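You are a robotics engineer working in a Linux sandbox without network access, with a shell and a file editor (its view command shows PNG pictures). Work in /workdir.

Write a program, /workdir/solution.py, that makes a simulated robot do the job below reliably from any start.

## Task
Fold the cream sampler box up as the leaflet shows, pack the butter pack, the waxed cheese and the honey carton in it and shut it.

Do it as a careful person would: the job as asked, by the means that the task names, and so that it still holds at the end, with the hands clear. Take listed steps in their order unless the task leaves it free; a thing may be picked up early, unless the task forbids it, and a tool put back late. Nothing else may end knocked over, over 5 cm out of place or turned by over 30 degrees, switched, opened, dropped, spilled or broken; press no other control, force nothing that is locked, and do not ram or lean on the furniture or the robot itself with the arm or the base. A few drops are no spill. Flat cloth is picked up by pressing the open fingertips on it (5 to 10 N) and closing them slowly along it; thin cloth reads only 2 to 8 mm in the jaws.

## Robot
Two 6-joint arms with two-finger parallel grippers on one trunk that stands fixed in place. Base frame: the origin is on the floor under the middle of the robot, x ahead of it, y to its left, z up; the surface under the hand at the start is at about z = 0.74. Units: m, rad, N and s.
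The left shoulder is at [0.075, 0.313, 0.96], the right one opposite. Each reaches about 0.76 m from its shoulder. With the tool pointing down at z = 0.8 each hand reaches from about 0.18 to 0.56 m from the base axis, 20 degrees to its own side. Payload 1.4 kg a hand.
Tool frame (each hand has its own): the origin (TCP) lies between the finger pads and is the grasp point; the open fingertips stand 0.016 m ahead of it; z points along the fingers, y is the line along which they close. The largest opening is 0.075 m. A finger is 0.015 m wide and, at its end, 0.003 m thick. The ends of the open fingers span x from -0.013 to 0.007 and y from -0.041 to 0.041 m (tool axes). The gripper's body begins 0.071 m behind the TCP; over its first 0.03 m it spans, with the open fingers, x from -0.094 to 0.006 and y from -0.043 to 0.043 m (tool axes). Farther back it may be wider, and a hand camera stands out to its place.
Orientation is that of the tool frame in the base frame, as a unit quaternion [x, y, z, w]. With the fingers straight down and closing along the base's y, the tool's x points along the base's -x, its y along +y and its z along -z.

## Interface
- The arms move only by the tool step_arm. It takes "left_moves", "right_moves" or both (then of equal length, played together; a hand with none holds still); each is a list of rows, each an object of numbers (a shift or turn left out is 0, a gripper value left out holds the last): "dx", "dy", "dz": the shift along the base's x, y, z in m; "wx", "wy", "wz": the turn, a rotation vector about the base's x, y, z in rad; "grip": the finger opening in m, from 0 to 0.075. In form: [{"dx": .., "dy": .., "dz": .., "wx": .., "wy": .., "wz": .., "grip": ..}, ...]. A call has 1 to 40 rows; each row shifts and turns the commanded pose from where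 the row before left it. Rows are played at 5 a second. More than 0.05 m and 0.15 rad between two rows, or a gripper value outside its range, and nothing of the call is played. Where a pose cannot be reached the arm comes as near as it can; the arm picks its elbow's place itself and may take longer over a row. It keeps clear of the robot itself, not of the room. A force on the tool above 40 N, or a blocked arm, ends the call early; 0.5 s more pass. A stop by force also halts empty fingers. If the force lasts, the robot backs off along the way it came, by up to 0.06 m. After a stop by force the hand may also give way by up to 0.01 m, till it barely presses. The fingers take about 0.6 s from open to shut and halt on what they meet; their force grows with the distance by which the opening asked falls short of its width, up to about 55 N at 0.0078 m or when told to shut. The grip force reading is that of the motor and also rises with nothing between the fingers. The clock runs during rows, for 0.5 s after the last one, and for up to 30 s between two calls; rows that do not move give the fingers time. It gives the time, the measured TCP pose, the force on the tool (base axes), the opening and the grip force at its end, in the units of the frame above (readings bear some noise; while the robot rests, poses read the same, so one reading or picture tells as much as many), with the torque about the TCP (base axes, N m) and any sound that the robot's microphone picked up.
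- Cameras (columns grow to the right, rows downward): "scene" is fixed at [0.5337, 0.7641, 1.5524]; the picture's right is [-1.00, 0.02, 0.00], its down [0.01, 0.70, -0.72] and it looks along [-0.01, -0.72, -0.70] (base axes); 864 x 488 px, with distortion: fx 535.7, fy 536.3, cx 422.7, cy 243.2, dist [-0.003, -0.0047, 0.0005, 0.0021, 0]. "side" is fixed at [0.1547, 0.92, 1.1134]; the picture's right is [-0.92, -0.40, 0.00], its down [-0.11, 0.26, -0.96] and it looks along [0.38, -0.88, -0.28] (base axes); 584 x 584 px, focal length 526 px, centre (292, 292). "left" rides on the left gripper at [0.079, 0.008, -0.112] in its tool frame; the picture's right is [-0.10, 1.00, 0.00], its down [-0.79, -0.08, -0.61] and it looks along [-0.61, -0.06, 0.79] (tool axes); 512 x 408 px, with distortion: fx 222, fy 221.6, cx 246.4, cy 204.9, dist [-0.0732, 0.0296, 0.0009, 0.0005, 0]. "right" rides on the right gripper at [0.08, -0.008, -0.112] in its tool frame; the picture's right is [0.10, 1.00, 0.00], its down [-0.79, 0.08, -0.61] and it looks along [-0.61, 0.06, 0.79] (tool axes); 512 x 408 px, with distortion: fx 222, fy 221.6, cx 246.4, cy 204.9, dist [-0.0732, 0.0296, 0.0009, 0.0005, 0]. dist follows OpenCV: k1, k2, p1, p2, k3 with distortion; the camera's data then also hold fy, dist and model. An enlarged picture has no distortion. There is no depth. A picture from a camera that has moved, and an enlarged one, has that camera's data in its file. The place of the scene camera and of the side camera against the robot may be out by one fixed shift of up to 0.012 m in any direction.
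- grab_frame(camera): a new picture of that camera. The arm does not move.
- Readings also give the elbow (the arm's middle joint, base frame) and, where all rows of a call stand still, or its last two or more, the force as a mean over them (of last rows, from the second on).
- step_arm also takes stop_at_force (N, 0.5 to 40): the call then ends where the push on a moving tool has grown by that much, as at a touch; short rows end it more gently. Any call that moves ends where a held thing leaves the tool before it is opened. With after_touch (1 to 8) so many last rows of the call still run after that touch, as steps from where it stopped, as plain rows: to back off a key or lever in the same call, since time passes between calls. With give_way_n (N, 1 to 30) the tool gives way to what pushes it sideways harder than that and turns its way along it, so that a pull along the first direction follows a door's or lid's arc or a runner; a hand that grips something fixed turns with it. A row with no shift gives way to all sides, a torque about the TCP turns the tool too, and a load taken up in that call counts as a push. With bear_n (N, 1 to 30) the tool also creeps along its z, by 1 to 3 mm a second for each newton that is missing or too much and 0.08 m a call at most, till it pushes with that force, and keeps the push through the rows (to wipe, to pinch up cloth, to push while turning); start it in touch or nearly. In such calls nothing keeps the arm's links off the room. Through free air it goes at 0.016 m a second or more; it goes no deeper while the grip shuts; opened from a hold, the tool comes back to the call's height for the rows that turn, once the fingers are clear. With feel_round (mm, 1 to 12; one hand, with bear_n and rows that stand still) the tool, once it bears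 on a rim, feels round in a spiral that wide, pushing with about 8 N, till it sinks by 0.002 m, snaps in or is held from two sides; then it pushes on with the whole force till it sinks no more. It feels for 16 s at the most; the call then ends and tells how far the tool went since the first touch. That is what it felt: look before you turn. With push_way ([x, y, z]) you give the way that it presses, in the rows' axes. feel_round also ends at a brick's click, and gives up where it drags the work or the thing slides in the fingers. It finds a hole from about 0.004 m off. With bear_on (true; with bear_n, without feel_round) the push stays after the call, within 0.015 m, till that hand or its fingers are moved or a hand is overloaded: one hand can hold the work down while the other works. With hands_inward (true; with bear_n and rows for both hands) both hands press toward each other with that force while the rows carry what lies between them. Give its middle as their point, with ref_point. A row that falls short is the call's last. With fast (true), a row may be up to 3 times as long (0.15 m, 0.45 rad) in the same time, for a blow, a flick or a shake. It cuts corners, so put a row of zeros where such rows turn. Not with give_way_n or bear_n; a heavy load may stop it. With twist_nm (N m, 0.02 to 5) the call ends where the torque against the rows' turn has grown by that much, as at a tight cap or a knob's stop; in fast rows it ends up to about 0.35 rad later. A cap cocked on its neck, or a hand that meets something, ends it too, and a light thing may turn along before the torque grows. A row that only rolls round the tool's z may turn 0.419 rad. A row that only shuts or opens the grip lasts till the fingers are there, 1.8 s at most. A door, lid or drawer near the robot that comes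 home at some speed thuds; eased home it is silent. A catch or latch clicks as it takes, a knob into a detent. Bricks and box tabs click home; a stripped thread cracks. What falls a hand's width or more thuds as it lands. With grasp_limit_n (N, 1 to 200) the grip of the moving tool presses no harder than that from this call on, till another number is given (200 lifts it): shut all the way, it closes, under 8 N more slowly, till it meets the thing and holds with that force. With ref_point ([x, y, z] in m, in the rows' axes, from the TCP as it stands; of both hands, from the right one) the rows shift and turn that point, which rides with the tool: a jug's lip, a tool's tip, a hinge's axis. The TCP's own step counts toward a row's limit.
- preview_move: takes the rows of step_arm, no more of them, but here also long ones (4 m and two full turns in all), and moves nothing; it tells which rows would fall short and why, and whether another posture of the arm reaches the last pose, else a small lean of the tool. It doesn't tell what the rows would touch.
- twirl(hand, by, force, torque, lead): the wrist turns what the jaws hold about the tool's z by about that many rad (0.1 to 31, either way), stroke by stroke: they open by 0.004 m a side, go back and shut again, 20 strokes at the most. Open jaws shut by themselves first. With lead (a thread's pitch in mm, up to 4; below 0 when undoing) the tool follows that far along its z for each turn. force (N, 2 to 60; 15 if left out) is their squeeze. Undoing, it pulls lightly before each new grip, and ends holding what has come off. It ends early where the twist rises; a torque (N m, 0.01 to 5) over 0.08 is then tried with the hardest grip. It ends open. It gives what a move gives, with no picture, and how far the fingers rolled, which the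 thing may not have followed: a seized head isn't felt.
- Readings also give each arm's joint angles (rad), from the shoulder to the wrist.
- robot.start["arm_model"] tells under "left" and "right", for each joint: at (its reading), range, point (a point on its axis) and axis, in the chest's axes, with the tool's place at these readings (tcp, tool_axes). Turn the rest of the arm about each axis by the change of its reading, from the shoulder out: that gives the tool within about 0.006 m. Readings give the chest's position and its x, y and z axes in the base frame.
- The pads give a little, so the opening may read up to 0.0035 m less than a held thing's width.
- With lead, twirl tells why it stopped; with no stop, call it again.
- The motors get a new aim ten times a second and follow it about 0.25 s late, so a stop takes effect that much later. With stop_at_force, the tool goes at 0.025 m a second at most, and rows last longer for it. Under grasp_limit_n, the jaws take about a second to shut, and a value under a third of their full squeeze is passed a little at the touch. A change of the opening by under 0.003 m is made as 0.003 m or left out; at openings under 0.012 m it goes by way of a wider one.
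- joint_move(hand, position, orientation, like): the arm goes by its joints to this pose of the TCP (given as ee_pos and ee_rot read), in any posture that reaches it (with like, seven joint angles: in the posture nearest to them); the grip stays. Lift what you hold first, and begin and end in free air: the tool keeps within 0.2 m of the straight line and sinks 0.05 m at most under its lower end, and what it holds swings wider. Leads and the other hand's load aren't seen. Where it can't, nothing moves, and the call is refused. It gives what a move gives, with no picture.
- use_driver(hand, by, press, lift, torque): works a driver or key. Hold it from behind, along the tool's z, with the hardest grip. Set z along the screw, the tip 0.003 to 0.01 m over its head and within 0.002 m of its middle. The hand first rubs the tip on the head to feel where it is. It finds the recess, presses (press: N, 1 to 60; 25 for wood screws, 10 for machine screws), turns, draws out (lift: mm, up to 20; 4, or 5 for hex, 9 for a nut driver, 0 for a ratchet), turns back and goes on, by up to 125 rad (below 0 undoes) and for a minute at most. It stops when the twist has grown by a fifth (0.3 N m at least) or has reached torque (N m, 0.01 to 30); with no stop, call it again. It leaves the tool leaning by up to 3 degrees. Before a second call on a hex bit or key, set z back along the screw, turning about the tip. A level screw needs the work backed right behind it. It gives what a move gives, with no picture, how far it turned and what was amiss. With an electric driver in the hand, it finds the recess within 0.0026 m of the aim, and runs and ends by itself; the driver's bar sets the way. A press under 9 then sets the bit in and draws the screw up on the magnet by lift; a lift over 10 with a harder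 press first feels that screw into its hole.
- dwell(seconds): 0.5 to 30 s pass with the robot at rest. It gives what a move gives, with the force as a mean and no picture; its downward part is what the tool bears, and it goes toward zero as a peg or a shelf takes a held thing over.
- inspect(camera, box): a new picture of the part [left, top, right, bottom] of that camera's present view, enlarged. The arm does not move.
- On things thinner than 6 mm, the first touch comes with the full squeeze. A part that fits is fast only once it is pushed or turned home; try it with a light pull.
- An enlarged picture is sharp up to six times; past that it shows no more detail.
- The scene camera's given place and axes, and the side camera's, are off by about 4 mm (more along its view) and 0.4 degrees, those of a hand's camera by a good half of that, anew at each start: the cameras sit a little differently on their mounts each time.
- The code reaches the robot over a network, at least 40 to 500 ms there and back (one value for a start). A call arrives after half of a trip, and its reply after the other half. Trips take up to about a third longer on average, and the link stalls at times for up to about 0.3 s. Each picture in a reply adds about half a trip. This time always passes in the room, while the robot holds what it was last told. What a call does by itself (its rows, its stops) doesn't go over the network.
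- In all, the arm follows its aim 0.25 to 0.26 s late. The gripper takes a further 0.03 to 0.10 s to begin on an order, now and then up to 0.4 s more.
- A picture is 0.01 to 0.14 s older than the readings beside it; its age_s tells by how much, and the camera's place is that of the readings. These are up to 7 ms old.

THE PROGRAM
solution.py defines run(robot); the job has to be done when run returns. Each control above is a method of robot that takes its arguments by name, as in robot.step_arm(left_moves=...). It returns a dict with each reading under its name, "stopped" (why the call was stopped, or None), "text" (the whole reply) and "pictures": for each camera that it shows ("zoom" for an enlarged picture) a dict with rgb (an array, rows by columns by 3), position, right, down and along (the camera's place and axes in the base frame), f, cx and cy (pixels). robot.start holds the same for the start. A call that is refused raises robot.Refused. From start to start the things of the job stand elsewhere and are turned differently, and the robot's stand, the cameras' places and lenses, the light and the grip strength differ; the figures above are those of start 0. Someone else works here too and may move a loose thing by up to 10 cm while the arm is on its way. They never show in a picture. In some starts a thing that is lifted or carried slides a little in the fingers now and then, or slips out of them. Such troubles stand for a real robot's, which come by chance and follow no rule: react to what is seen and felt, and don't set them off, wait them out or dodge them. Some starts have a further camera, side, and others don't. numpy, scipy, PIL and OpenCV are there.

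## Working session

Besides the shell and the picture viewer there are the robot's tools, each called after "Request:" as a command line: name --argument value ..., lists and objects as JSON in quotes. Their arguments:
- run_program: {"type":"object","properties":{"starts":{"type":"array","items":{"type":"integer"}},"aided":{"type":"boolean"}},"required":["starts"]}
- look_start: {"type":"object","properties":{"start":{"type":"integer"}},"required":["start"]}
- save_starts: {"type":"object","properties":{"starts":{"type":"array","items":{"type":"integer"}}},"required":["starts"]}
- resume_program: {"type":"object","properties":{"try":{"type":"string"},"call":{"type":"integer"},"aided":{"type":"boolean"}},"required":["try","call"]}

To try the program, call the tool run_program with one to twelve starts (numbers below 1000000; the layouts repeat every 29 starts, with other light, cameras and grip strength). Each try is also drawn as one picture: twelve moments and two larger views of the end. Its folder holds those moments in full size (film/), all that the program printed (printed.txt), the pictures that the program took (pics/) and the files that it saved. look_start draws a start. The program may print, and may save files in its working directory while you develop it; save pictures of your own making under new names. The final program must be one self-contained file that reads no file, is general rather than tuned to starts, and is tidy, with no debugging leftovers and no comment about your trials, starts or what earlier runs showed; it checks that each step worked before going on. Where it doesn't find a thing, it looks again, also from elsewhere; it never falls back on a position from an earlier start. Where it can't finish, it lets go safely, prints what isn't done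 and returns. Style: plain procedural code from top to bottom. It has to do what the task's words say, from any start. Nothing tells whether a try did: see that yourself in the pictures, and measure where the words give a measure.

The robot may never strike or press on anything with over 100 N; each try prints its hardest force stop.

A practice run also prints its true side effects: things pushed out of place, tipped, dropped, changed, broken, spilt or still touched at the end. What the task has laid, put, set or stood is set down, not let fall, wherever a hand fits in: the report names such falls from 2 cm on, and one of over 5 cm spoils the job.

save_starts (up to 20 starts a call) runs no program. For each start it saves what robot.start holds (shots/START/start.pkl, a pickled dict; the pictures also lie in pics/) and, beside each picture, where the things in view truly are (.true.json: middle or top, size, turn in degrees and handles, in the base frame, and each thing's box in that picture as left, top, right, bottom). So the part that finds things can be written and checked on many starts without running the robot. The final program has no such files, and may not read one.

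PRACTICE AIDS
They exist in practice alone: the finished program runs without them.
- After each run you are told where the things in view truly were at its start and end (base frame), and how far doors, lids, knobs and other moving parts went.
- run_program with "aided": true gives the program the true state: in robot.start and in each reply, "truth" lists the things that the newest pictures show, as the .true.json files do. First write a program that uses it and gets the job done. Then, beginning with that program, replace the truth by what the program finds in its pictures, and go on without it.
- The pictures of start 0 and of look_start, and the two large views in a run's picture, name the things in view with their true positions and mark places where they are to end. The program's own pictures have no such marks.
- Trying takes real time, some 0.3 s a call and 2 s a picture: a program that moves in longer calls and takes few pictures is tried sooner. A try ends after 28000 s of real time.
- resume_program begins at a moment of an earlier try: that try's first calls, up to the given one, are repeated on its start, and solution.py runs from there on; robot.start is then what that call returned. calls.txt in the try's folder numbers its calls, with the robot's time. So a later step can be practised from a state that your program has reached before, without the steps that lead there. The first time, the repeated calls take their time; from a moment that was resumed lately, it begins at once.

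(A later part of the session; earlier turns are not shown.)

View /workdir/runs/002_start0/pics/001_zoom.png

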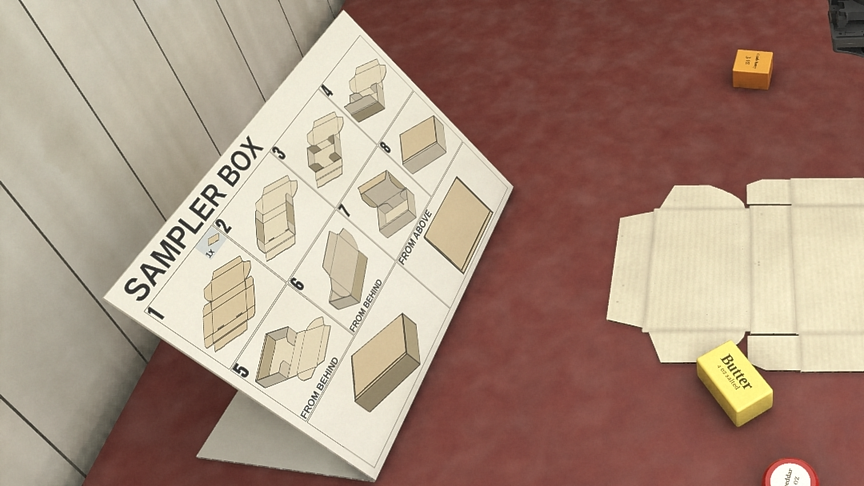

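View /workdir/runs/002_start0/pics/006_zoom.png

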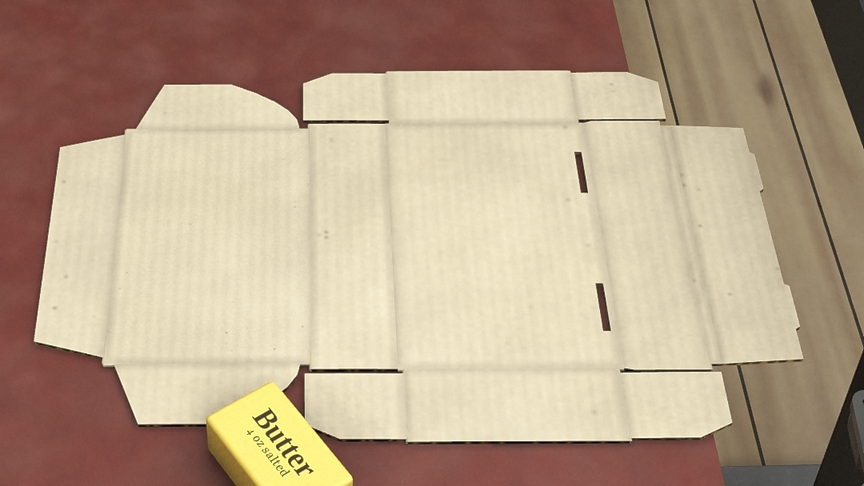

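View /workdir/runs/002_start0/pics/007_zoom.png

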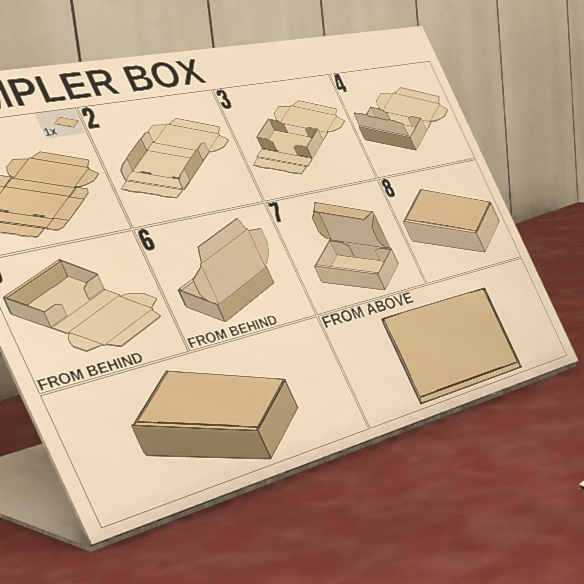

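View /workdir/runs/002_start0/pics/011_zoom.png

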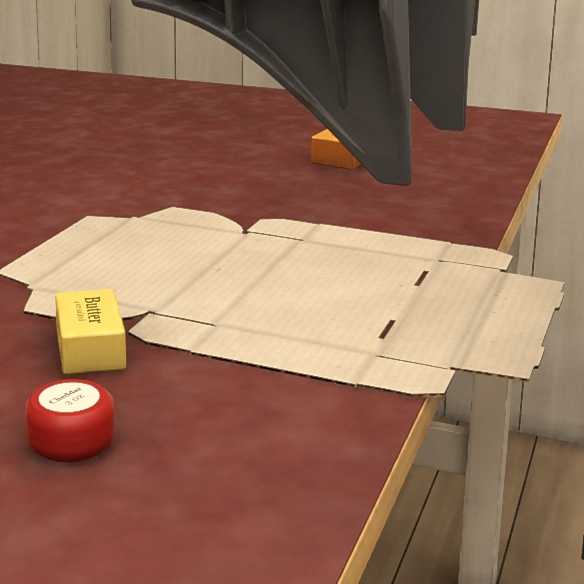

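View /workdir/runs/002_start0/film.png

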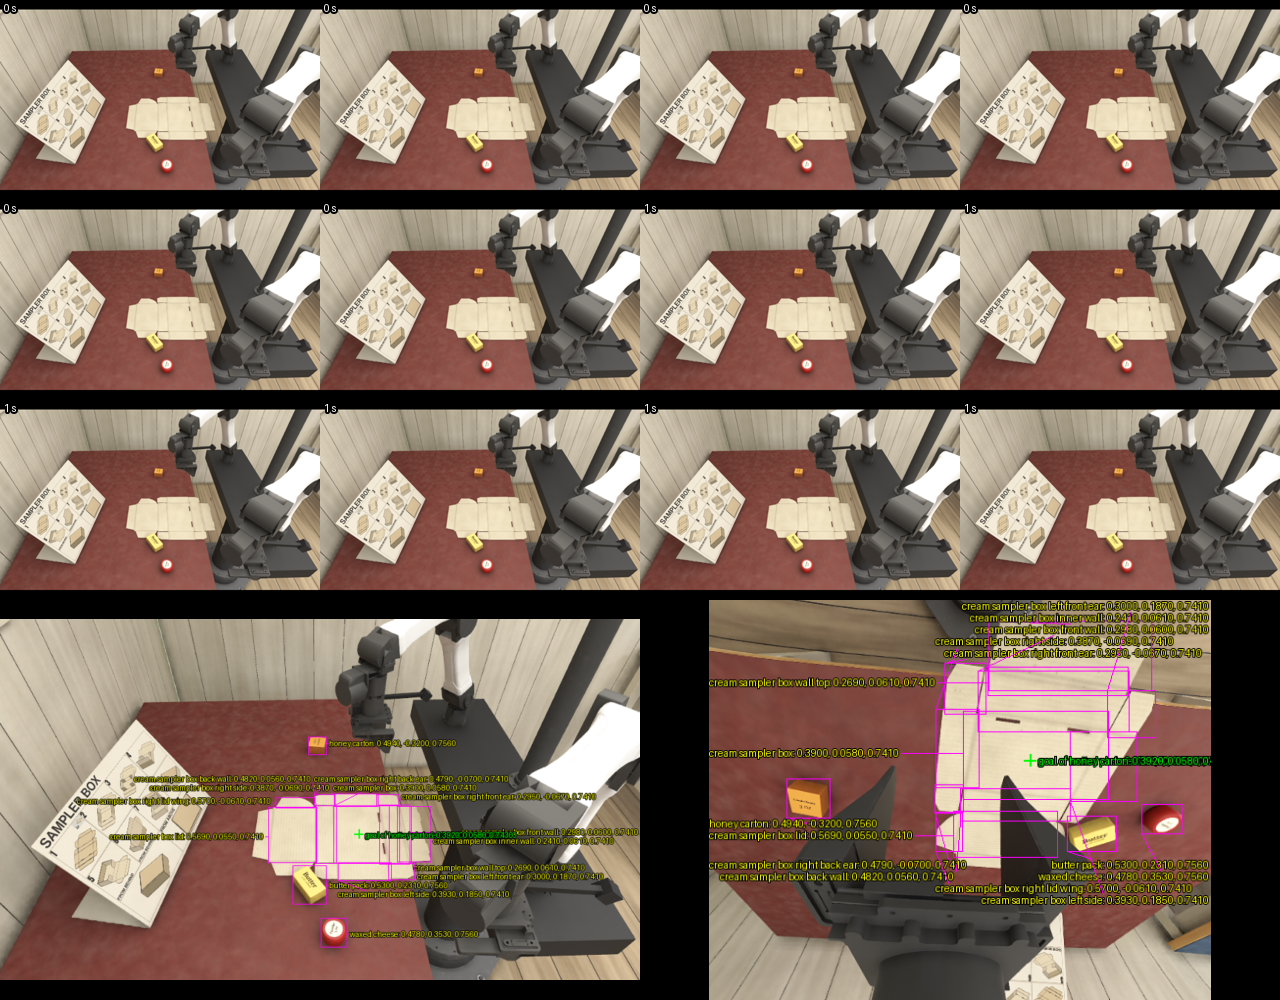

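```bash
cd /workdir; mkdir -p w; python3 -c "
import cv2,numpy as np
ims=[cv2.imread(f'runs/002_start0/pics/{i:03d}_zoom.png') for i in (8,9,10)]
cv2.imwrite('w/a.png',np.hstack(ims))
ims=[cv2.imread(f'shots/{i}/pics/000_scene.png') for i in range(20)]
print([i.shape for i in ims])
ims=[cv2.resize(i,(648,366)) for i in ims]
for k in range(2):
  s=ims[k*10:k*10+10]+[np.zeros_like(ims[0])]*2
  cv2.imwrite(f'w/s{k}.png',np.vstack([np.hstack(s[j*3:j*3+3]) for j in range(4)]))
"
python3 -c "
import json,pickle,glob
for i in range(20):
    th={}
    for f in glob.glob(f'shots/{i}/pics/*.true.json'):
        for t in json.load(open(f))['things']: th[t['name']]=t
    s=pickle.load(open(f'shots/{i}/start.pkl','rb'))
    print(i,list(s['pictures']),s['pictures']['scene']['position'], s['left_ee_pos'],s['right_ee_pos'],s['chest position'])
    for n,t in th.items():
        if 'size' in t: print('    ',n,t.get('centre',t.get('top')),t['size'],t['yaw'])
"
```

```text
[(488, 864, 3), (488, 864, 3), (488, 864, 3), (488, 864, 3), (488, 864, 3), (488, 864, 3), (488, 864, 3), (488, 864, 3), (488, 864, 3), (488, 864, 3), (488, 864, 3), (488, 864, 3), (488, 864, 3), (488, 864, 3), (488, 864, 3), (488, 864, 3), (488, 864, 3), (488, 864, 3), (488, 864, 3), (488, 864, 3)]
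0 ['scene', 'right', 'left', 'side'] [0.5337 0.7641 1.5524] [0.2335, 0.4932, 1.0111] [0.323, -0.0812, 0.9504] [-0.0001, 0.0001, 0.9601]
     cream sampler box [0.39, 0.058, 0.741] [0.203, 0.133, 0.003] -91.0
     butter pack [0.53, 0.231, 0.756] [0.08, 0.046, 0.032] 123.0
     cream sampler box inside [0.392, 0.058, 0.743] [0.176, 0.096] -91.0
     waxed cheese [0.478, 0.353, 0.756] [0.056, 0.053, 0.032] -108.0
     honey carton [0.494, -0.32, 0.756] [0.054, 0.054, 0.032] 81.0
1 ['scene', 'right', 'left', 'side'] [ 0.1498 -0.6963  1.3643] [0.3077, 0.2457, 0.9524] [0.2726, -0.0248, 0.9512] [-0.0001, -0.0001, 0.96]
     cream sampler box [0.407, 0.057, 0.741] [0.203, 0.133, 0.003] 109.0
     butter pack [0.435, 0.307, 0.756] [0.08, 0.046, 0.032] -62.0
     cream sampler box inside [0.406, 0.056, 0.743] [0.176, 0.096] 109.0
     waxed cheese [0.262, 0.276, 0.756] [0.056, 0.053, 0.032] 175.0
     honey carton [0.245, -0.26, 0.756] [0.054, 0.054, 0.032] -163.0
2 ['scene', 'right', 'left', 'side'] [ 0.6075 -0.8319  1.4138] [0.3222, 0.0907, 0.9517] [0.3329, -0.2123, 0.9517] [0.0, -0.0001, 0.96]
     cream sampler box [0.454, -0.069, 0.741] [0.203, 0.133, 0.003] 81.0
     butter pack [0.504, 0.144, 0.756] [0.08, 0.046, 0.032] 128.0
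     cream sampler box inside [0.453, -0.068, 0.743] [0.176, 0.096] 81.0
     waxed cheese [0.377, 0.123, 0.756] [0.056, 0.053, 0.032] 137.0
     honey carton [0.466, -0.427, 0.756] [0.054, 0.054, 0.032] -83.0
3 ['scene', 'right', 'left', 'side'] [ 0.2355 -0.685   1.4092] [0.3242, 0.2259, 0.9505] [0.2682, -0.0542, 0.9508] [-0.0, -0.0002, 0.96]
     cream sampler box [0.43, 0.021, 0.741] [0.203, 0.133, 0.003] -103.0
     butter pack [0.471, 0.286, 0.756] [0.08, 0.046, 0.032] 50.0
     cream sampler box inside [0.432, 0.02, 0.743] [0.176, 0.096] -103.0
     waxed cheese [0.361, 0.31, 0.756] [0.056, 0.053, 0.032] -93.0
     honey carton [0.292, -0.176, 0.756] [0.054, 0.054, 0.032] 109.0
4 ['scene', 'right', 'left', 'side'] [ 0.4413 -0.838   1.464 ] [0.3269, 0.0731, 0.9505] [0.3171, -0.2354, 0.9762] [0.0002, 0.0002, 0.96]
     cream sampler box [0.401, -0.104, 0.741] [0.203, 0.133, 0.003] -111.0
     butter pack [0.487, 0.113, 0.756] [0.08, 0.046, 0.032] 99.0
     cream sampler box inside [0.403, -0.105, 0.743] [0.176, 0.096] -111.0
     waxed cheese [0.259, 0.169, 0.756] [0.056, 0.053, 0.032] 39.0
     honey carton [0.351, -0.388, 0.756] [0.054, 0.054, 0.032] -80.0
5 ['scene', 'right', 'left', 'side'] [0.2135 0.7665 1.3653] [0.3264, 0.2172, 0.9809] [0.2718, -0.0289, 0.9514] [0.0, 0.0001, 0.96]
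     cream sampler box [0.435, 0.048, 0.741] [0.203, 0.133, 0.003] -83.0
     butter pack [0.511, 0.314, 0.756] [0.08, 0.046, 0.032] -95.0
     cream sampler box inside [0.436, 0.048, 0.743] [0.176, 0.096] -83.0
     waxed cheese [0.313, 0.253, 0.756] [0.056, 0.053, 0.032] 55.0
     honey carton [0.393, -0.238, 0.756] [0.054, 0.054, 0.032] 93.0
6 ['scene', 'right', 'left', 'side'] [0.6021 0.7264 1.4335] [0.3473, 0.1916, 0.9507] [0.3214, -0.0863, 0.9507] [0.0, -0.0, 0.96]
     cream sampler box [0.435, -0.013, 0.741] [0.203, 0.133, 0.003] -128.0
     butter pack [0.437, 0.241, 0.756] [0.08, 0.046, 0.032] 82.0
     cream sampler box inside [0.437, -0.014, 0.743] [0.176, 0.096] -128.0
     waxed cheese [0.351, 0.253, 0.756] [0.056, 0.053, 0.032] -94.0
     honey carton [0.563, -0.31, 0.756] [0.054, 0.054, 0.032] -18.0
7 ['scene', 'right', 'left', 'side'] [0.4332 0.4996 1.6426] [0.3009, 0.3942, 0.9498] [0.2845, -0.2724, 1.0144] [-0.0002, 0.0001, 0.96]
     cream sampler box [0.281, -0.149, 0.741] [0.203, 0.133, 0.003] -111.0
     butter pack [0.498, 0.126, 0.756] [0.08, 0.046, 0.032] 145.0
     cream sampler box inside [0.283, -0.15, 0.743] [0.176, 0.096] -111.0
     waxed cheese [0.404, 0.102, 0.756] [0.056, 0.053, 0.032] 7.0
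     honey carton [0.433, -0.482, 0.756] [0.054, 0.054, 0.032] 174.0
8 ['scene', 'right', 'left', 'side'] [0.248  0.8755 1.5018] [0.2718, 0.0327, 0.9528] [0.3457, -0.27, 0.9521] [-0.0, -0.0002, 0.96]
     cream sampler box [0.524, -0.144, 0.741] [0.203, 0.133, 0.003] 155.0
     butter pack [0.513, 0.126, 0.756] [0.08, 0.046, 0.032] -111.0
     cream sampler box inside [0.524, -0.146, 0.743] [0.176, 0.096] 155.0
     waxed cheese [0.416, 0.193, 0.756] [0.056, 0.053, 0.032] 99.0
     honey carton [0.545, -0.493, 0.756] [0.054, 0.054, 0.032] -52.0
9 ['scene', 'right', 'left', 'side'] [ 0.3556 -0.5345  1.5664] [0.3281, 0.2191, 0.9513] [0.3271, -0.0712, 0.9509] [-0.0001, -0.0003, 0.96]
     cream sampler box [0.476, 0.022, 0.741] [0.203, 0.133, 0.003] 70.0
     butter pack [0.454, 0.217, 0.756] [0.08, 0.046, 0.032] 170.0
     cream sampler box inside [0.474, 0.022, 0.743] [0.176, 0.096] 70.0
     waxed cheese [0.455, 0.35, 0.756] [0.056, 0.053, 0.032] 151.0
     honey carton [0.439, -0.248, 0.756] [0.054, 0.054, 0.032] 25.0
10 ['scene', 'right', 'left', 'side'] [ 0.1061 -0.5914  1.517 ] [0.3025, 0.1411, 0.9849] [0.2552, -0.0948, 1.0031] [0.0001, -0.0, 0.9599]
     cream sampler box [0.417, -0.028, 0.741] [0.203, 0.133, 0.003] -74.0
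     butter pack [0.497, 0.183, 0.756] [0.08, 0.046, 0.032] -40.0
     cream sampler box inside [0.419, -0.027, 0.743] [0.176, 0.096] -74.0
     waxed cheese [0.256, 0.146, 0.756] [0.056, 0.053, 0.032] -89.0
     honey carton [0.335, -0.352, 0.756] [0.054, 0.054, 0.032] -9.0
11 ['scene', 'right', 'left', 'side'] [-0.1162  1.006   2.0641] [0.3024, 0.1438, 1.0093] [0.3543, -0.174, 0.9515] [-0.0, -0.0001, 0.9599]
     cream sampler box [0.45, -0.022, 0.741] [0.203, 0.133, 0.003] -70.0
     butter pack [0.292, 0.178, 0.756] [0.08, 0.046, 0.032] -95.0
     cream sampler box inside [0.452, -0.022, 0.743] [0.176, 0.096] -70.0
     waxed cheese [0.47, 0.174, 0.756] [0.056, 0.053, 0.032] 76.0
     honey carton [0.264, -0.379, 0.756] [0.054, 0.054, 0.032] 113.0
12 ['scene', 'right', 'left', 'side'] [ 0.0362 -0.8415  1.676 ] [0.2715, 0.4508, 1.0159] [0.3097, -0.1255, 0.9513] [-0.0001, 0.0001, 0.9602]
     cream sampler box [0.443, -0.07, 0.741] [0.203, 0.133, 0.003] -100.0
     butter pack [0.478, 0.193, 0.756] [0.08, 0.046, 0.032] -69.0
     cream sampler box inside [0.445, -0.07, 0.743] [0.176, 0.096] -100.0
     waxed cheese [0.298, 0.177, 0.756] [0.056, 0.053, 0.032] 113.0
     honey carton [0.406, -0.307, 0.756] [0.054, 0.054, 0.032] 171.0
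13 ['scene', 'right', 'left', 'side'] [ 0.3324 -0.7766  1.4951] [0.269, 0.0495, 0.9834] [0.3156, -0.236, 0.9984] [-0.0001, -0.0, 0.96]
     cream sampler box [0.301, -0.158, 0.741] [0.203, 0.133, 0.003] -94.0
     butter pack [0.534, 0.074, 0.756] [0.08, 0.046, 0.032] -47.0
     cream sampler box inside [0.303, -0.158, 0.743] [0.176, 0.096] -94.0
     waxed cheese [0.312, 0.082, 0.756] [0.056, 0.053, 0.032] -156.0
     honey carton [0.526, -0.356, 0.756] [0.054, 0.054, 0.032] 168.0
14 ['scene', 'right', 'left', 'side'] [0.5905 0.7249 1.3196] [0.2549, 0.0971, 1.005] [0.3142, -0.1127, 0.9735] [0.0001, -0.0001, 0.9601]
     cream sampler box [0.404, -0.069, 0.741] [0.203, 0.133, 0.003] -70.0
     butter pack [0.475, 0.182, 0.756] [0.08, 0.046, 0.032] 150.0
     cream sampler box inside [0.406, -0.068, 0.743] [0.176, 0.096] -70.0
     waxed cheese [0.303, 0.246, 0.756] [0.056, 0.053, 0.032] 58.0
     honey carton [0.406, -0.308, 0.756] [0.054, 0.054, 0.032] -151.0
15 ['scene', 'right', 'left', 'side'] [ 0.5424 -0.8197  1.3289] [0.3241, 0.0846, 0.9505] [0.3206, -0.2294, 0.9797] [0.0001, -0.0001, 0.96]
     cream sampler box [0.427, -0.125, 0.741] [0.203, 0.133, 0.003] -79.0
     butter pack [0.43, 0.156, 0.756] [0.08, 0.046, 0.032] 38.0
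     cream sampler box inside [0.429, -0.125, 0.743] [0.176, 0.096] -79.0
     waxed cheese [0.323, 0.135, 0.756] [0.056, 0.053, 0.032] 32.0
     honey carton [0.481, -0.329, 0.756] [0.054, 0.054, 0.032] 73.0
16 ['scene', 'right', 'left', 'side'] [0.8363 0.7611 1.6831] [0.3106, 0.1198, 0.9523] [0.3449, -0.1924, 0.9515] [0.0001, -0.0, 0.96]
     cream sampler box [0.432, -0.041, 0.741] [0.203, 0.133, 0.003] 129.0
     butter pack [0.417, 0.196, 0.756] [0.08, 0.046, 0.032] -116.0
     cream sampler box inside [0.431, -0.042, 0.743] [0.176, 0.096] 129.0
     waxed cheese [0.251, 0.189, 0.756] [0.056, 0.053, 0.032] 115.0
     honey carton [0.446, -0.29, 0.756] [0.054, 0.054, 0.032] 7.0
17 ['scene', 'right', 'left', 'side'] [0.1985 0.9803 1.5257] [0.3264, 0.0702, 0.9527] [0.3193, -0.2281, 1.0176] [-0.0002, -0.0, 0.9599]
     cream sampler box [0.347, -0.151, 0.741] [0.203, 0.133, 0.003] -113.0
     butter pack [0.512, 0.108, 0.756] [0.08, 0.046, 0.032] 63.0
     cream sampler box inside [0.348, -0.151, 0.743] [0.176, 0.096] -113.0
     waxed cheese [0.278, 0.135, 0.756] [0.056, 0.053, 0.032] -35.0
     honey carton [0.241, -0.373, 0.756] [0.054, 0.054, 0.032] -53.0
18 ['scene', 'right', 'left', 'side'] [0.1232 0.7516 1.9766] [0.3401, 0.5099, 0.9521] [0.2944, -0.1587, 0.9843] [0.0001, -0.0, 0.96]
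     cream sampler box [0.388, -0.047, 0.741] [0.203, 0.133, 0.003] -73.0
     butter pack [0.49, 0.24, 0.756] [0.08, 0.046, 0.032] -168.0
     cream sampler box inside [0.39, -0.047, 0.743] [0.176, 0.096] -73.0
     waxed cheese [0.485, 0.146, 0.756] [0.056, 0.053, 0.032] -152.0
     honey carton [0.434, -0.394, 0.756] [0.054, 0.054, 0.032] 178.0
19 ['scene', 'right', 'left', 'side'] [0.2746 1.0368 1.7523] [0.2766, 0.2807, 0.9518] [0.2729, -0.0179, 0.9518] [0.0001, -0.0001, 0.96]
     cream sampler box [0.348, 0.102, 0.741] [0.203, 0.133, 0.003] -71.0
     butter pack [0.504, 0.36, 0.756] [0.08, 0.046, 0.032] -72.0
     cream sampler box inside [0.35, 0.102, 0.743] [0.176, 0.096] -71.0
     waxed cheese [0.251, 0.292, 0.756] [0.056, 0.053, 0.032] 43.0
     honey carton [0.286, -0.141, 0.756] [0.054, 0.054, 0.032] 26.0
```

View /workdir/w/a.png

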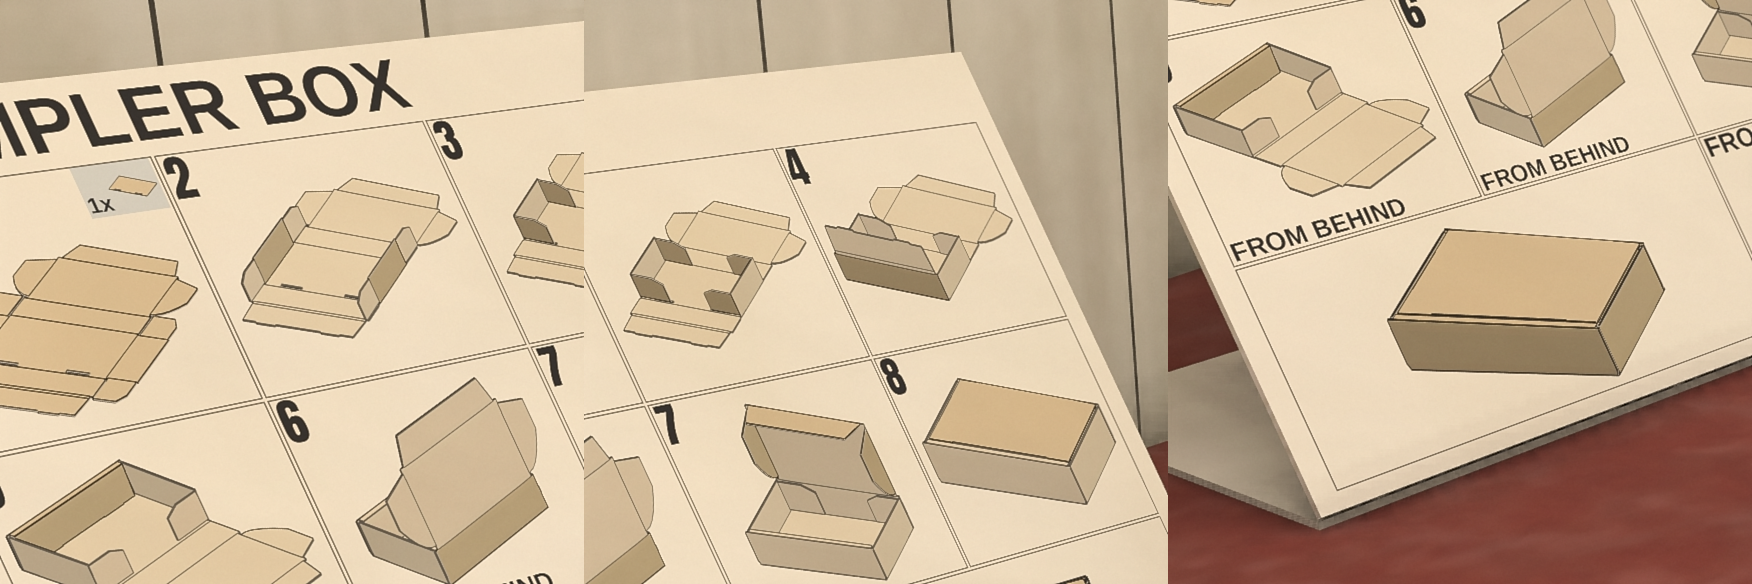

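View /workdir/w/s0.png

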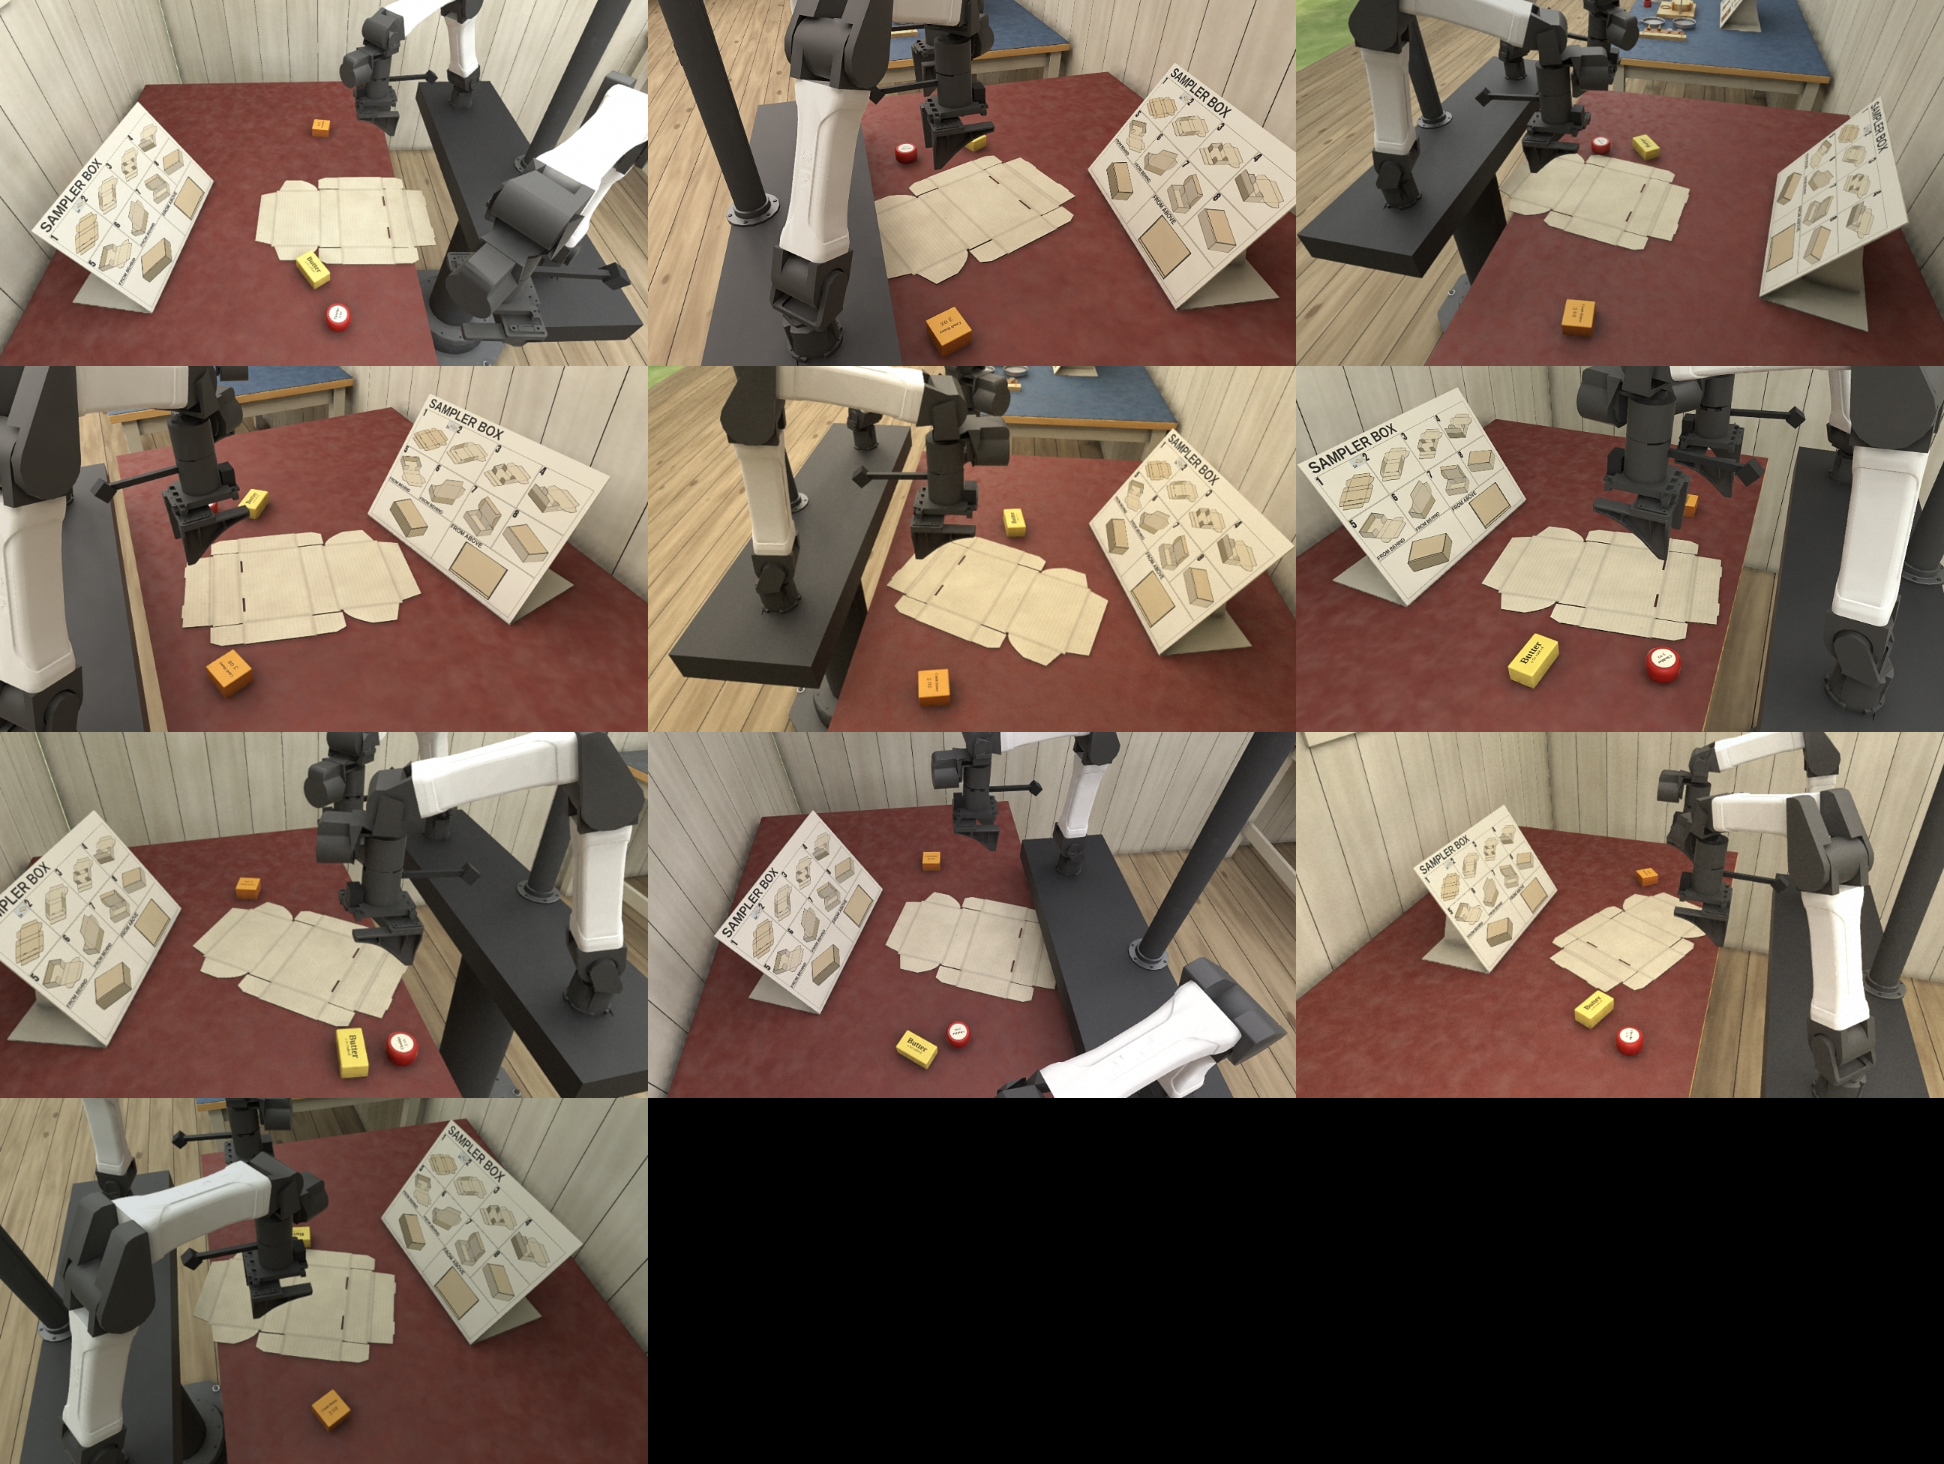

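View /workdir/w/s1.png

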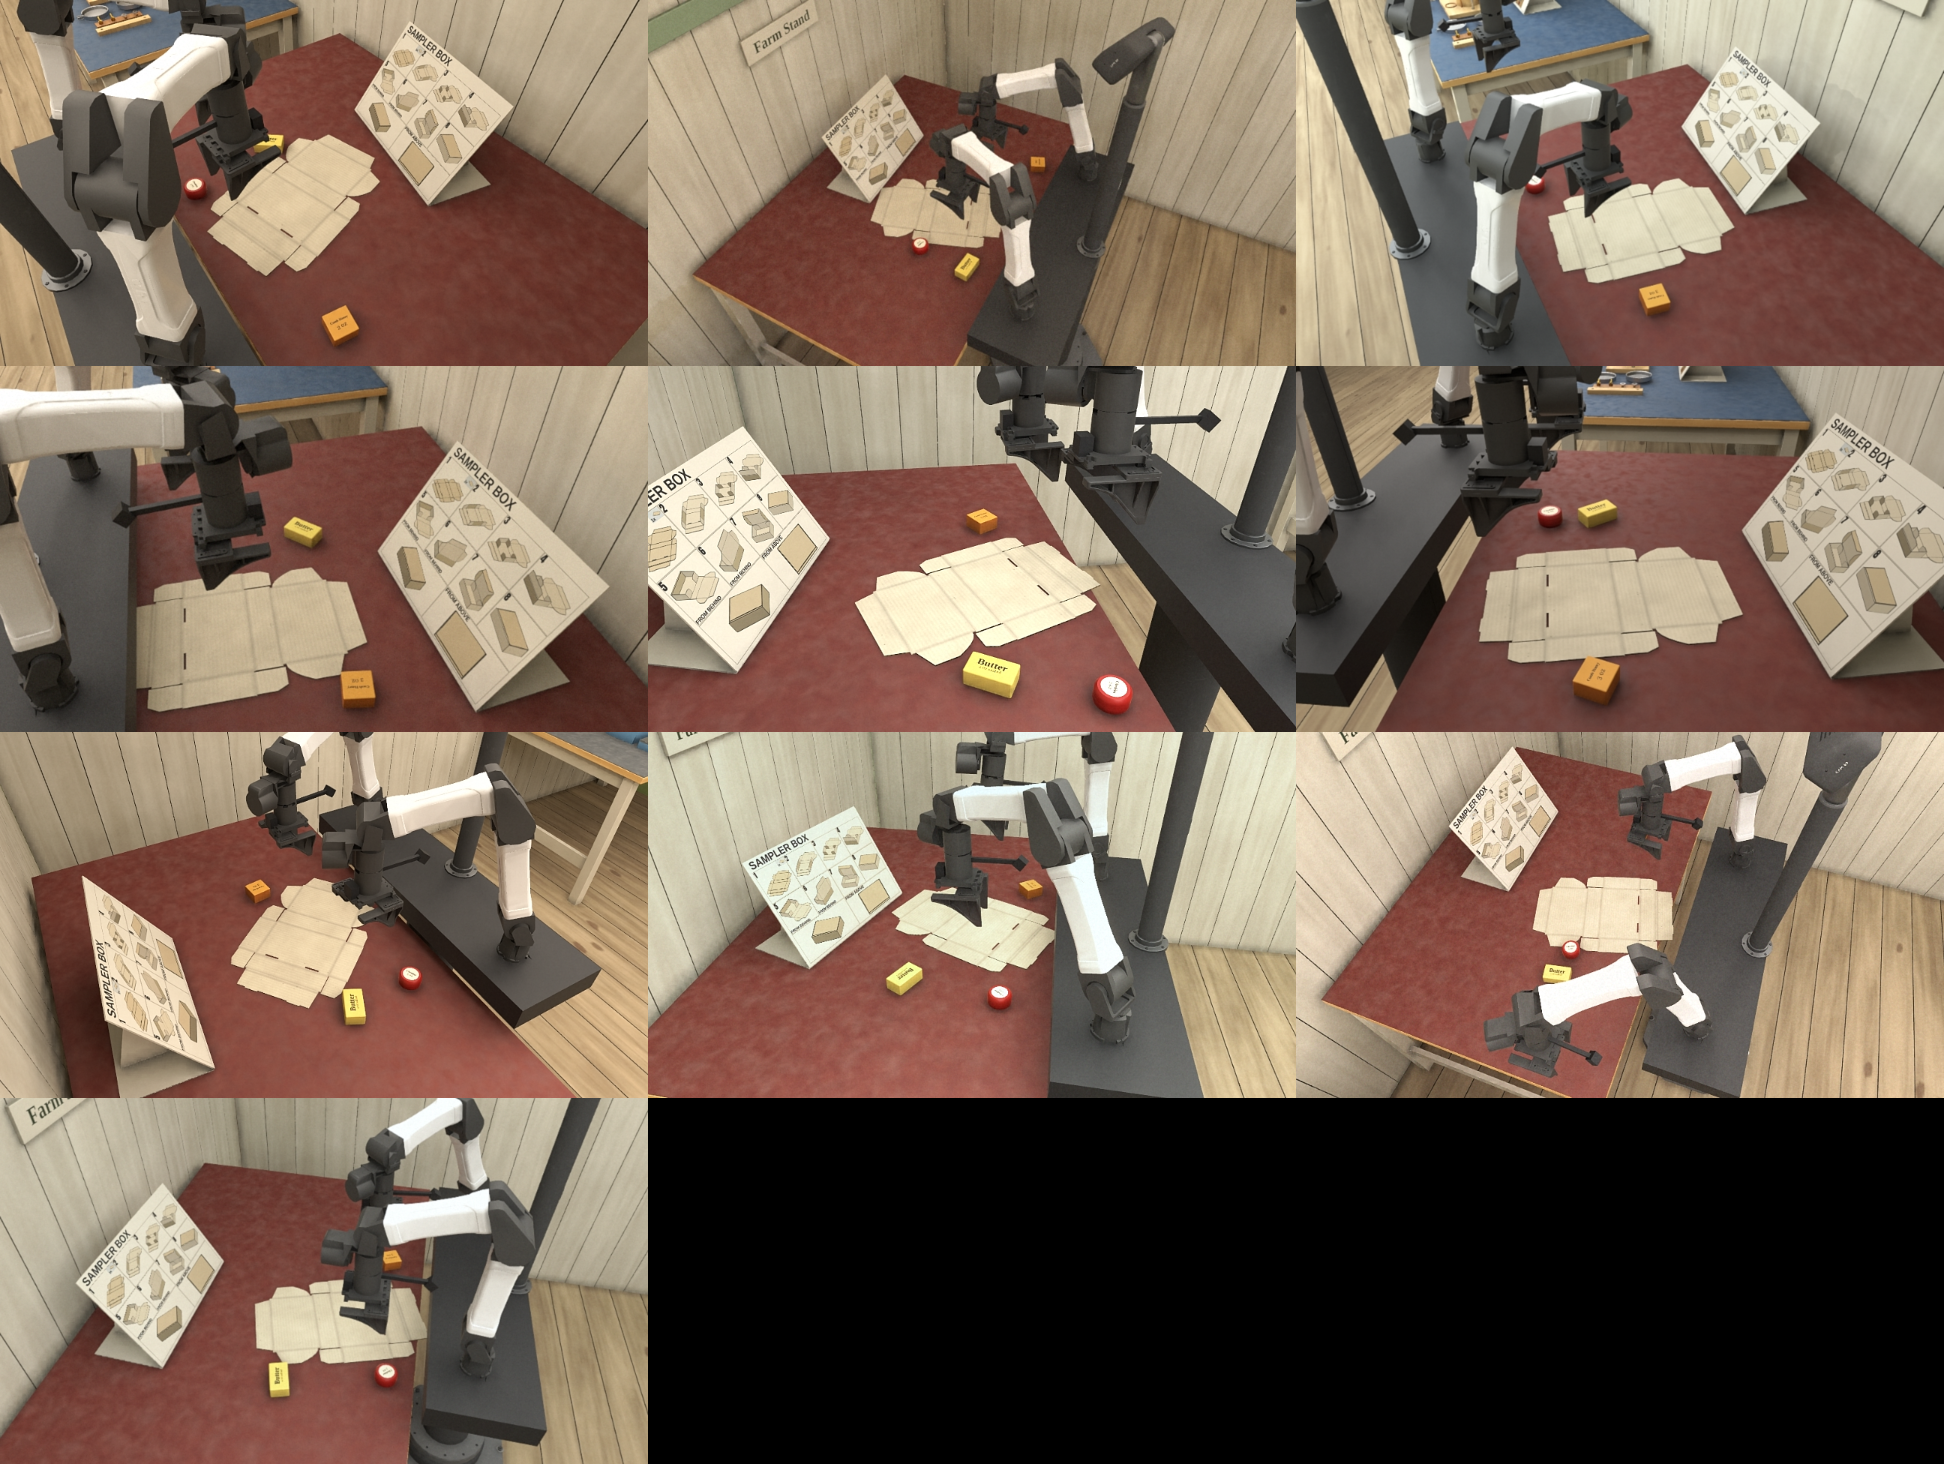

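```bash
cd /workdir; pip list 2>/dev/null | head -30; python3 -c "
import pickle,json,glob
s=pickle.load(open('shots/0/start.pkl','rb'))
print({k:(v if k!='rgb' else v.shape) for k,v in s['pictures']['scene'].items()})
for i in range(20):
    s=pickle.load(open(f'shots/{i}/start.pkl','rb'))
    p=s['pictures']
    print(i,[round(p[c]['f']) for c in p],[p[c]['rgb'].shape[:2] for c in p], p['side']['position'])
th={}
for i in range(20):
    for f in glob.glob(f'shots/{i}/pics/*.true.json'):
        for t in json.load(open(f))['things']: th.setdefault(t['name'],[]).append(i)
for k,v in th.items(): print(k,len(v))
"
cat > w/geo.py << 'EOF'
import json,glob,numpy as np
acc={}
for i in range(20):
    th={}
    for f in glob.glob(f'shots/{i}/pics/*.true.json'):
        for t in json.load(open(f))['things']: th[t['name']]=t
    b=th['cream sampler box']
    ax=[t for n,t in th.items() if 'pivot' in t]
    a=np.radians(b['yaw']+90); c=np.array(b['centre'])
    if 'cream sampler box lid' in th:
        d=np.array(th['cream sampler box lid']['centre'])-c; a=np.arctan2(d[1],d[0])
    R=np.array([[np.cos(a),np.sin(a),0],[-np.sin(a),np.cos(a),0],[0,0,1]])
    for n,t in th.items():
        if 'pivot' in t:
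            acc.setdefault(n,[]).append(np.r_[R@(np.array(t['centre'])-c),R@(np.array(t['pivot'])-c),R@(np.array(t.get('handles',[c])[0])-c)])
np.set_printoptions(precision=1,suppress=True,linewidth=200)
for n,v in acc.items(): print(f'{n[18:]:18s}',len(v),np.mean(v,0)*1000)
EOF
python3 w/geo.py
```

```text
{'position': array([0.5337, 0.7641, 1.5524]), 'right': array([-0.9999,  0.0152,  0.    ]), 'down': array([ 0.0106,  0.6957, -0.7183]), 'along': array([-0.0109, -0.7182, -0.6957]), 'f': 535.7, 'cx': 422.7, 'cy': 243.2, 'fy': 536.3, 'dist': array([-0.003 , -0.0047,  0.0005,  0.0021,  0.    ]), 'model': 'radial', 'age_s': 0.05, 'rgb': (488, 864, 3)}
0 [536, 222, 222, 526] [(488, 864), (408, 512), (408, 512), (584, 584)] [0.1547 0.92   1.1134]
1 [612, 222, 222, 598] [(488, 864), (408, 512), (408, 512), (584, 584)] [0.0858 0.8525 1.0695]
2 [549, 222, 222, 478] [(488, 864), (408, 512), (408, 512), (584, 584)] [0.4332 0.719  1.0425]
3 [656, 222, 222, 620] [(488, 864), (408, 512), (408, 512), (584, 584)] [0.0922 0.849  1.2302]
4 [607, 222, 222, 765] [(488, 864), (408, 512), (408, 512), (584, 584)] [-0.0325 -0.8832  1.0524]
5 [656, 222, 222, 530] [(488, 864), (408, 512), (408, 512), (584, 584)] [ 0.0064 -0.7006  1.1016]
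6 [625, 222, 222, 802] [(488, 864), (408, 512), (408, 512), (584, 584)] [0.554  1.6085 1.2504]
7 [554, 222, 222, 540] [(488, 864), (408, 512), (408, 512), (584, 584)] [0.825  0.705  1.1502]
8 [656, 222, 222, 632] [(488, 864), (408, 512), (408, 512), (584, 584)] [ 0.1344 -0.912   1.053 ]
9 [573, 222, 222, 746] [(488, 864), (408, 512), (408, 512), (584, 584)] [0.0848 0.7895 1.2039]
10 [538, 222, 222, 541] [(488, 864), (408, 512), (408, 512), (584, 584)] [0.3851 0.762  1.128 ]
11 [656, 222, 222, 434] [(488, 864), (408, 512), (408, 512), (584, 584)] [ 0.3232 -0.9983  1.0821]
12 [656, 222, 222, 624] [(488, 864), (408, 512), (408, 512), (584, 584)] [0.2742 0.9248 1.0767]
13 [654, 222, 222, 802] [(488, 864), (408, 512), (408, 512), (584, 584)] [0.1956 0.6587 1.2116]
14 [654, 222, 222, 644] [(488, 864), (408, 512), (408, 512), (584, 584)] [ 0.0426 -0.6695  1.254 ]
15 [656, 222, 222, 578] [(488, 864), (408, 512), (408, 512), (584, 584)] [0.2238 0.6739 1.1378]
16 [656, 222, 222, 550] [(488, 864), (408, 512), (408, 512), (584, 584)] [0.2426 0.7515 1.0407]
17 [656, 222, 222, 612] [(488, 864), (408, 512), (408, 512), (584, 584)] [0.56   0.764  1.0961]
18 [597, 222, 222, 474] [(488, 864), (408, 512), (408, 512), (584, 584)] [ 0.2982 -0.8715  1.1878]
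19 [656, 222, 222, 478] [(488, 864), (408, 512), (408, 512), (584, 584)] [ 0.2109 -0.7175  1.2018]
cream sampler box 80
butter pack 80
cream sampler box inside 80
waxed cheese 80
honey carton 80
cream sampler box right front ear 76
cream sampler box right side 80
cream sampler box front wall 76
cream sampler box wall top 60
cream sampler box right back ear 80
cream sampler box inner wall 56
cream sampler box back wall 80
cream sampler box right lid wing 60
cream sampler box left front ear 64
cream sampler box left side 76
cream sampler box lid 40
cream sampler box left lid wing 36
cream sampler box left back ear 72
cream sampler box lid flap 24
right front ear    19 [ -92.7 -126.9    0.   -63.3 -127.7    0.  -115.6 -122.5    0. ]
right side         20 [  -0.4 -127.1    0.    -0.1 -101.4    0.     0.     0.     0. ]
front wall         19 [-92.2   0.3   0.  -66.6   0.2   0.    0.    0.    0. ]
wall top           15 [-121.     0.4    0.  -117.5    0.2    0.     0.     0.     0. ]
right back ear     20 [  91.5 -127.2    0.    63.  -127.8    0.   113.4 -123.     0. ]
inner wall         14 [-149.5    0.3    0.  -124.3    0.3    0.  -166.7    0.5    0. ]
back wall          20 [92.2 -0.2  0.  66.7 -0.1  0.   0.   0.   0. ]
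right lid wing     15 [ 181.9 -116.3    0.   179.   -97.3    0.   194.1 -132.4    0. ]
left front ear     16 [ -92.3  127.1    0.   -62.9  127.9    0.  -114.9  117.1    0. ]
left side          19 [  0.2 127.2   0.    0.2 101.5   0.    0.    0.    0. ]
lid                10 [179.2  -0.    0.  117.8   0.1   0.    0.    0.    0. ]
left lid wing      9 [182.1 116.1   0.  179.3  97.1   0.  194.2 132.1   0. ]
left back ear      18 [ 91.9 126.8   0.   63.5 127.5   0.  114.  116.6   0. ]
lid flap           6 [261.6   0.2   0.  240.5   0.    0.  275.5  -0.    0. ]
```

```bash
cd /workdir; cat > w/rect.py << 'EOF'
import json,cv2,numpy as np,sys
def proj(cam,P):
    d=P-np.array(cam['position']); z=d@np.array(cam['along']); x=d@np.array(cam['right'])/z; y=d@np.array(cam['down'])/z
    if 'dist' in cam:
        k1,k2,p1,p2,k3=cam['dist']; r2=x*x+y*y; s=1+k1*r2+k2*r2*r2+k3*r2**3
        x,y=x*s+2*p1*x*y+p2*(r2+2*x*x), y*s+p1*(r2+2*y*y)+2*p2*x*y
    return np.stack([cam['f']*x+cam['cx'],cam.get('fy',cam['f'])*y+cam['cy']],-1)
cam=json.load(open('runs/002_start0/pics/006_zoom.json')); im=cv2.imread('runs/002_start0/pics/006_zoom.png')
a=np.radians(-1.1); S=3
u,v=np.meshgrid(np.arange(-200*S,310*S)/S/1000,np.arange(170*S,-170*S,-1)/S/1000)
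P=np.stack([.39+u*np.cos(a)-v*np.sin(a),.058+u*np.sin(a)+v*np.cos(a),0*u+.743],-1)
m=proj(cam,P).astype(np.float32)
o=cv2.remap(im,m[...,0],m[...,1],cv2.INTER_CUBIC)
for x in range(-200,310,20):
    cv2.line(o,((x+200)*S,0),((x+200)*S,2000),(255,120,0),1); cv2.putText(o,str(x),((x+200)*S+2,12),0,.45,(255,255,255))
for y in range(-160,170,20):
    cv2.line(o,(0,(170-y)*S),(2000,(170-y)*S),(255,120,0),1); cv2.putText(o,str(y),(2,(170-y)*S-2),0,.45,(255,255,255))
cv2.imwrite('w/a.png',o)
EOF
python3 w/rect.py
```

```text
(no output)
```

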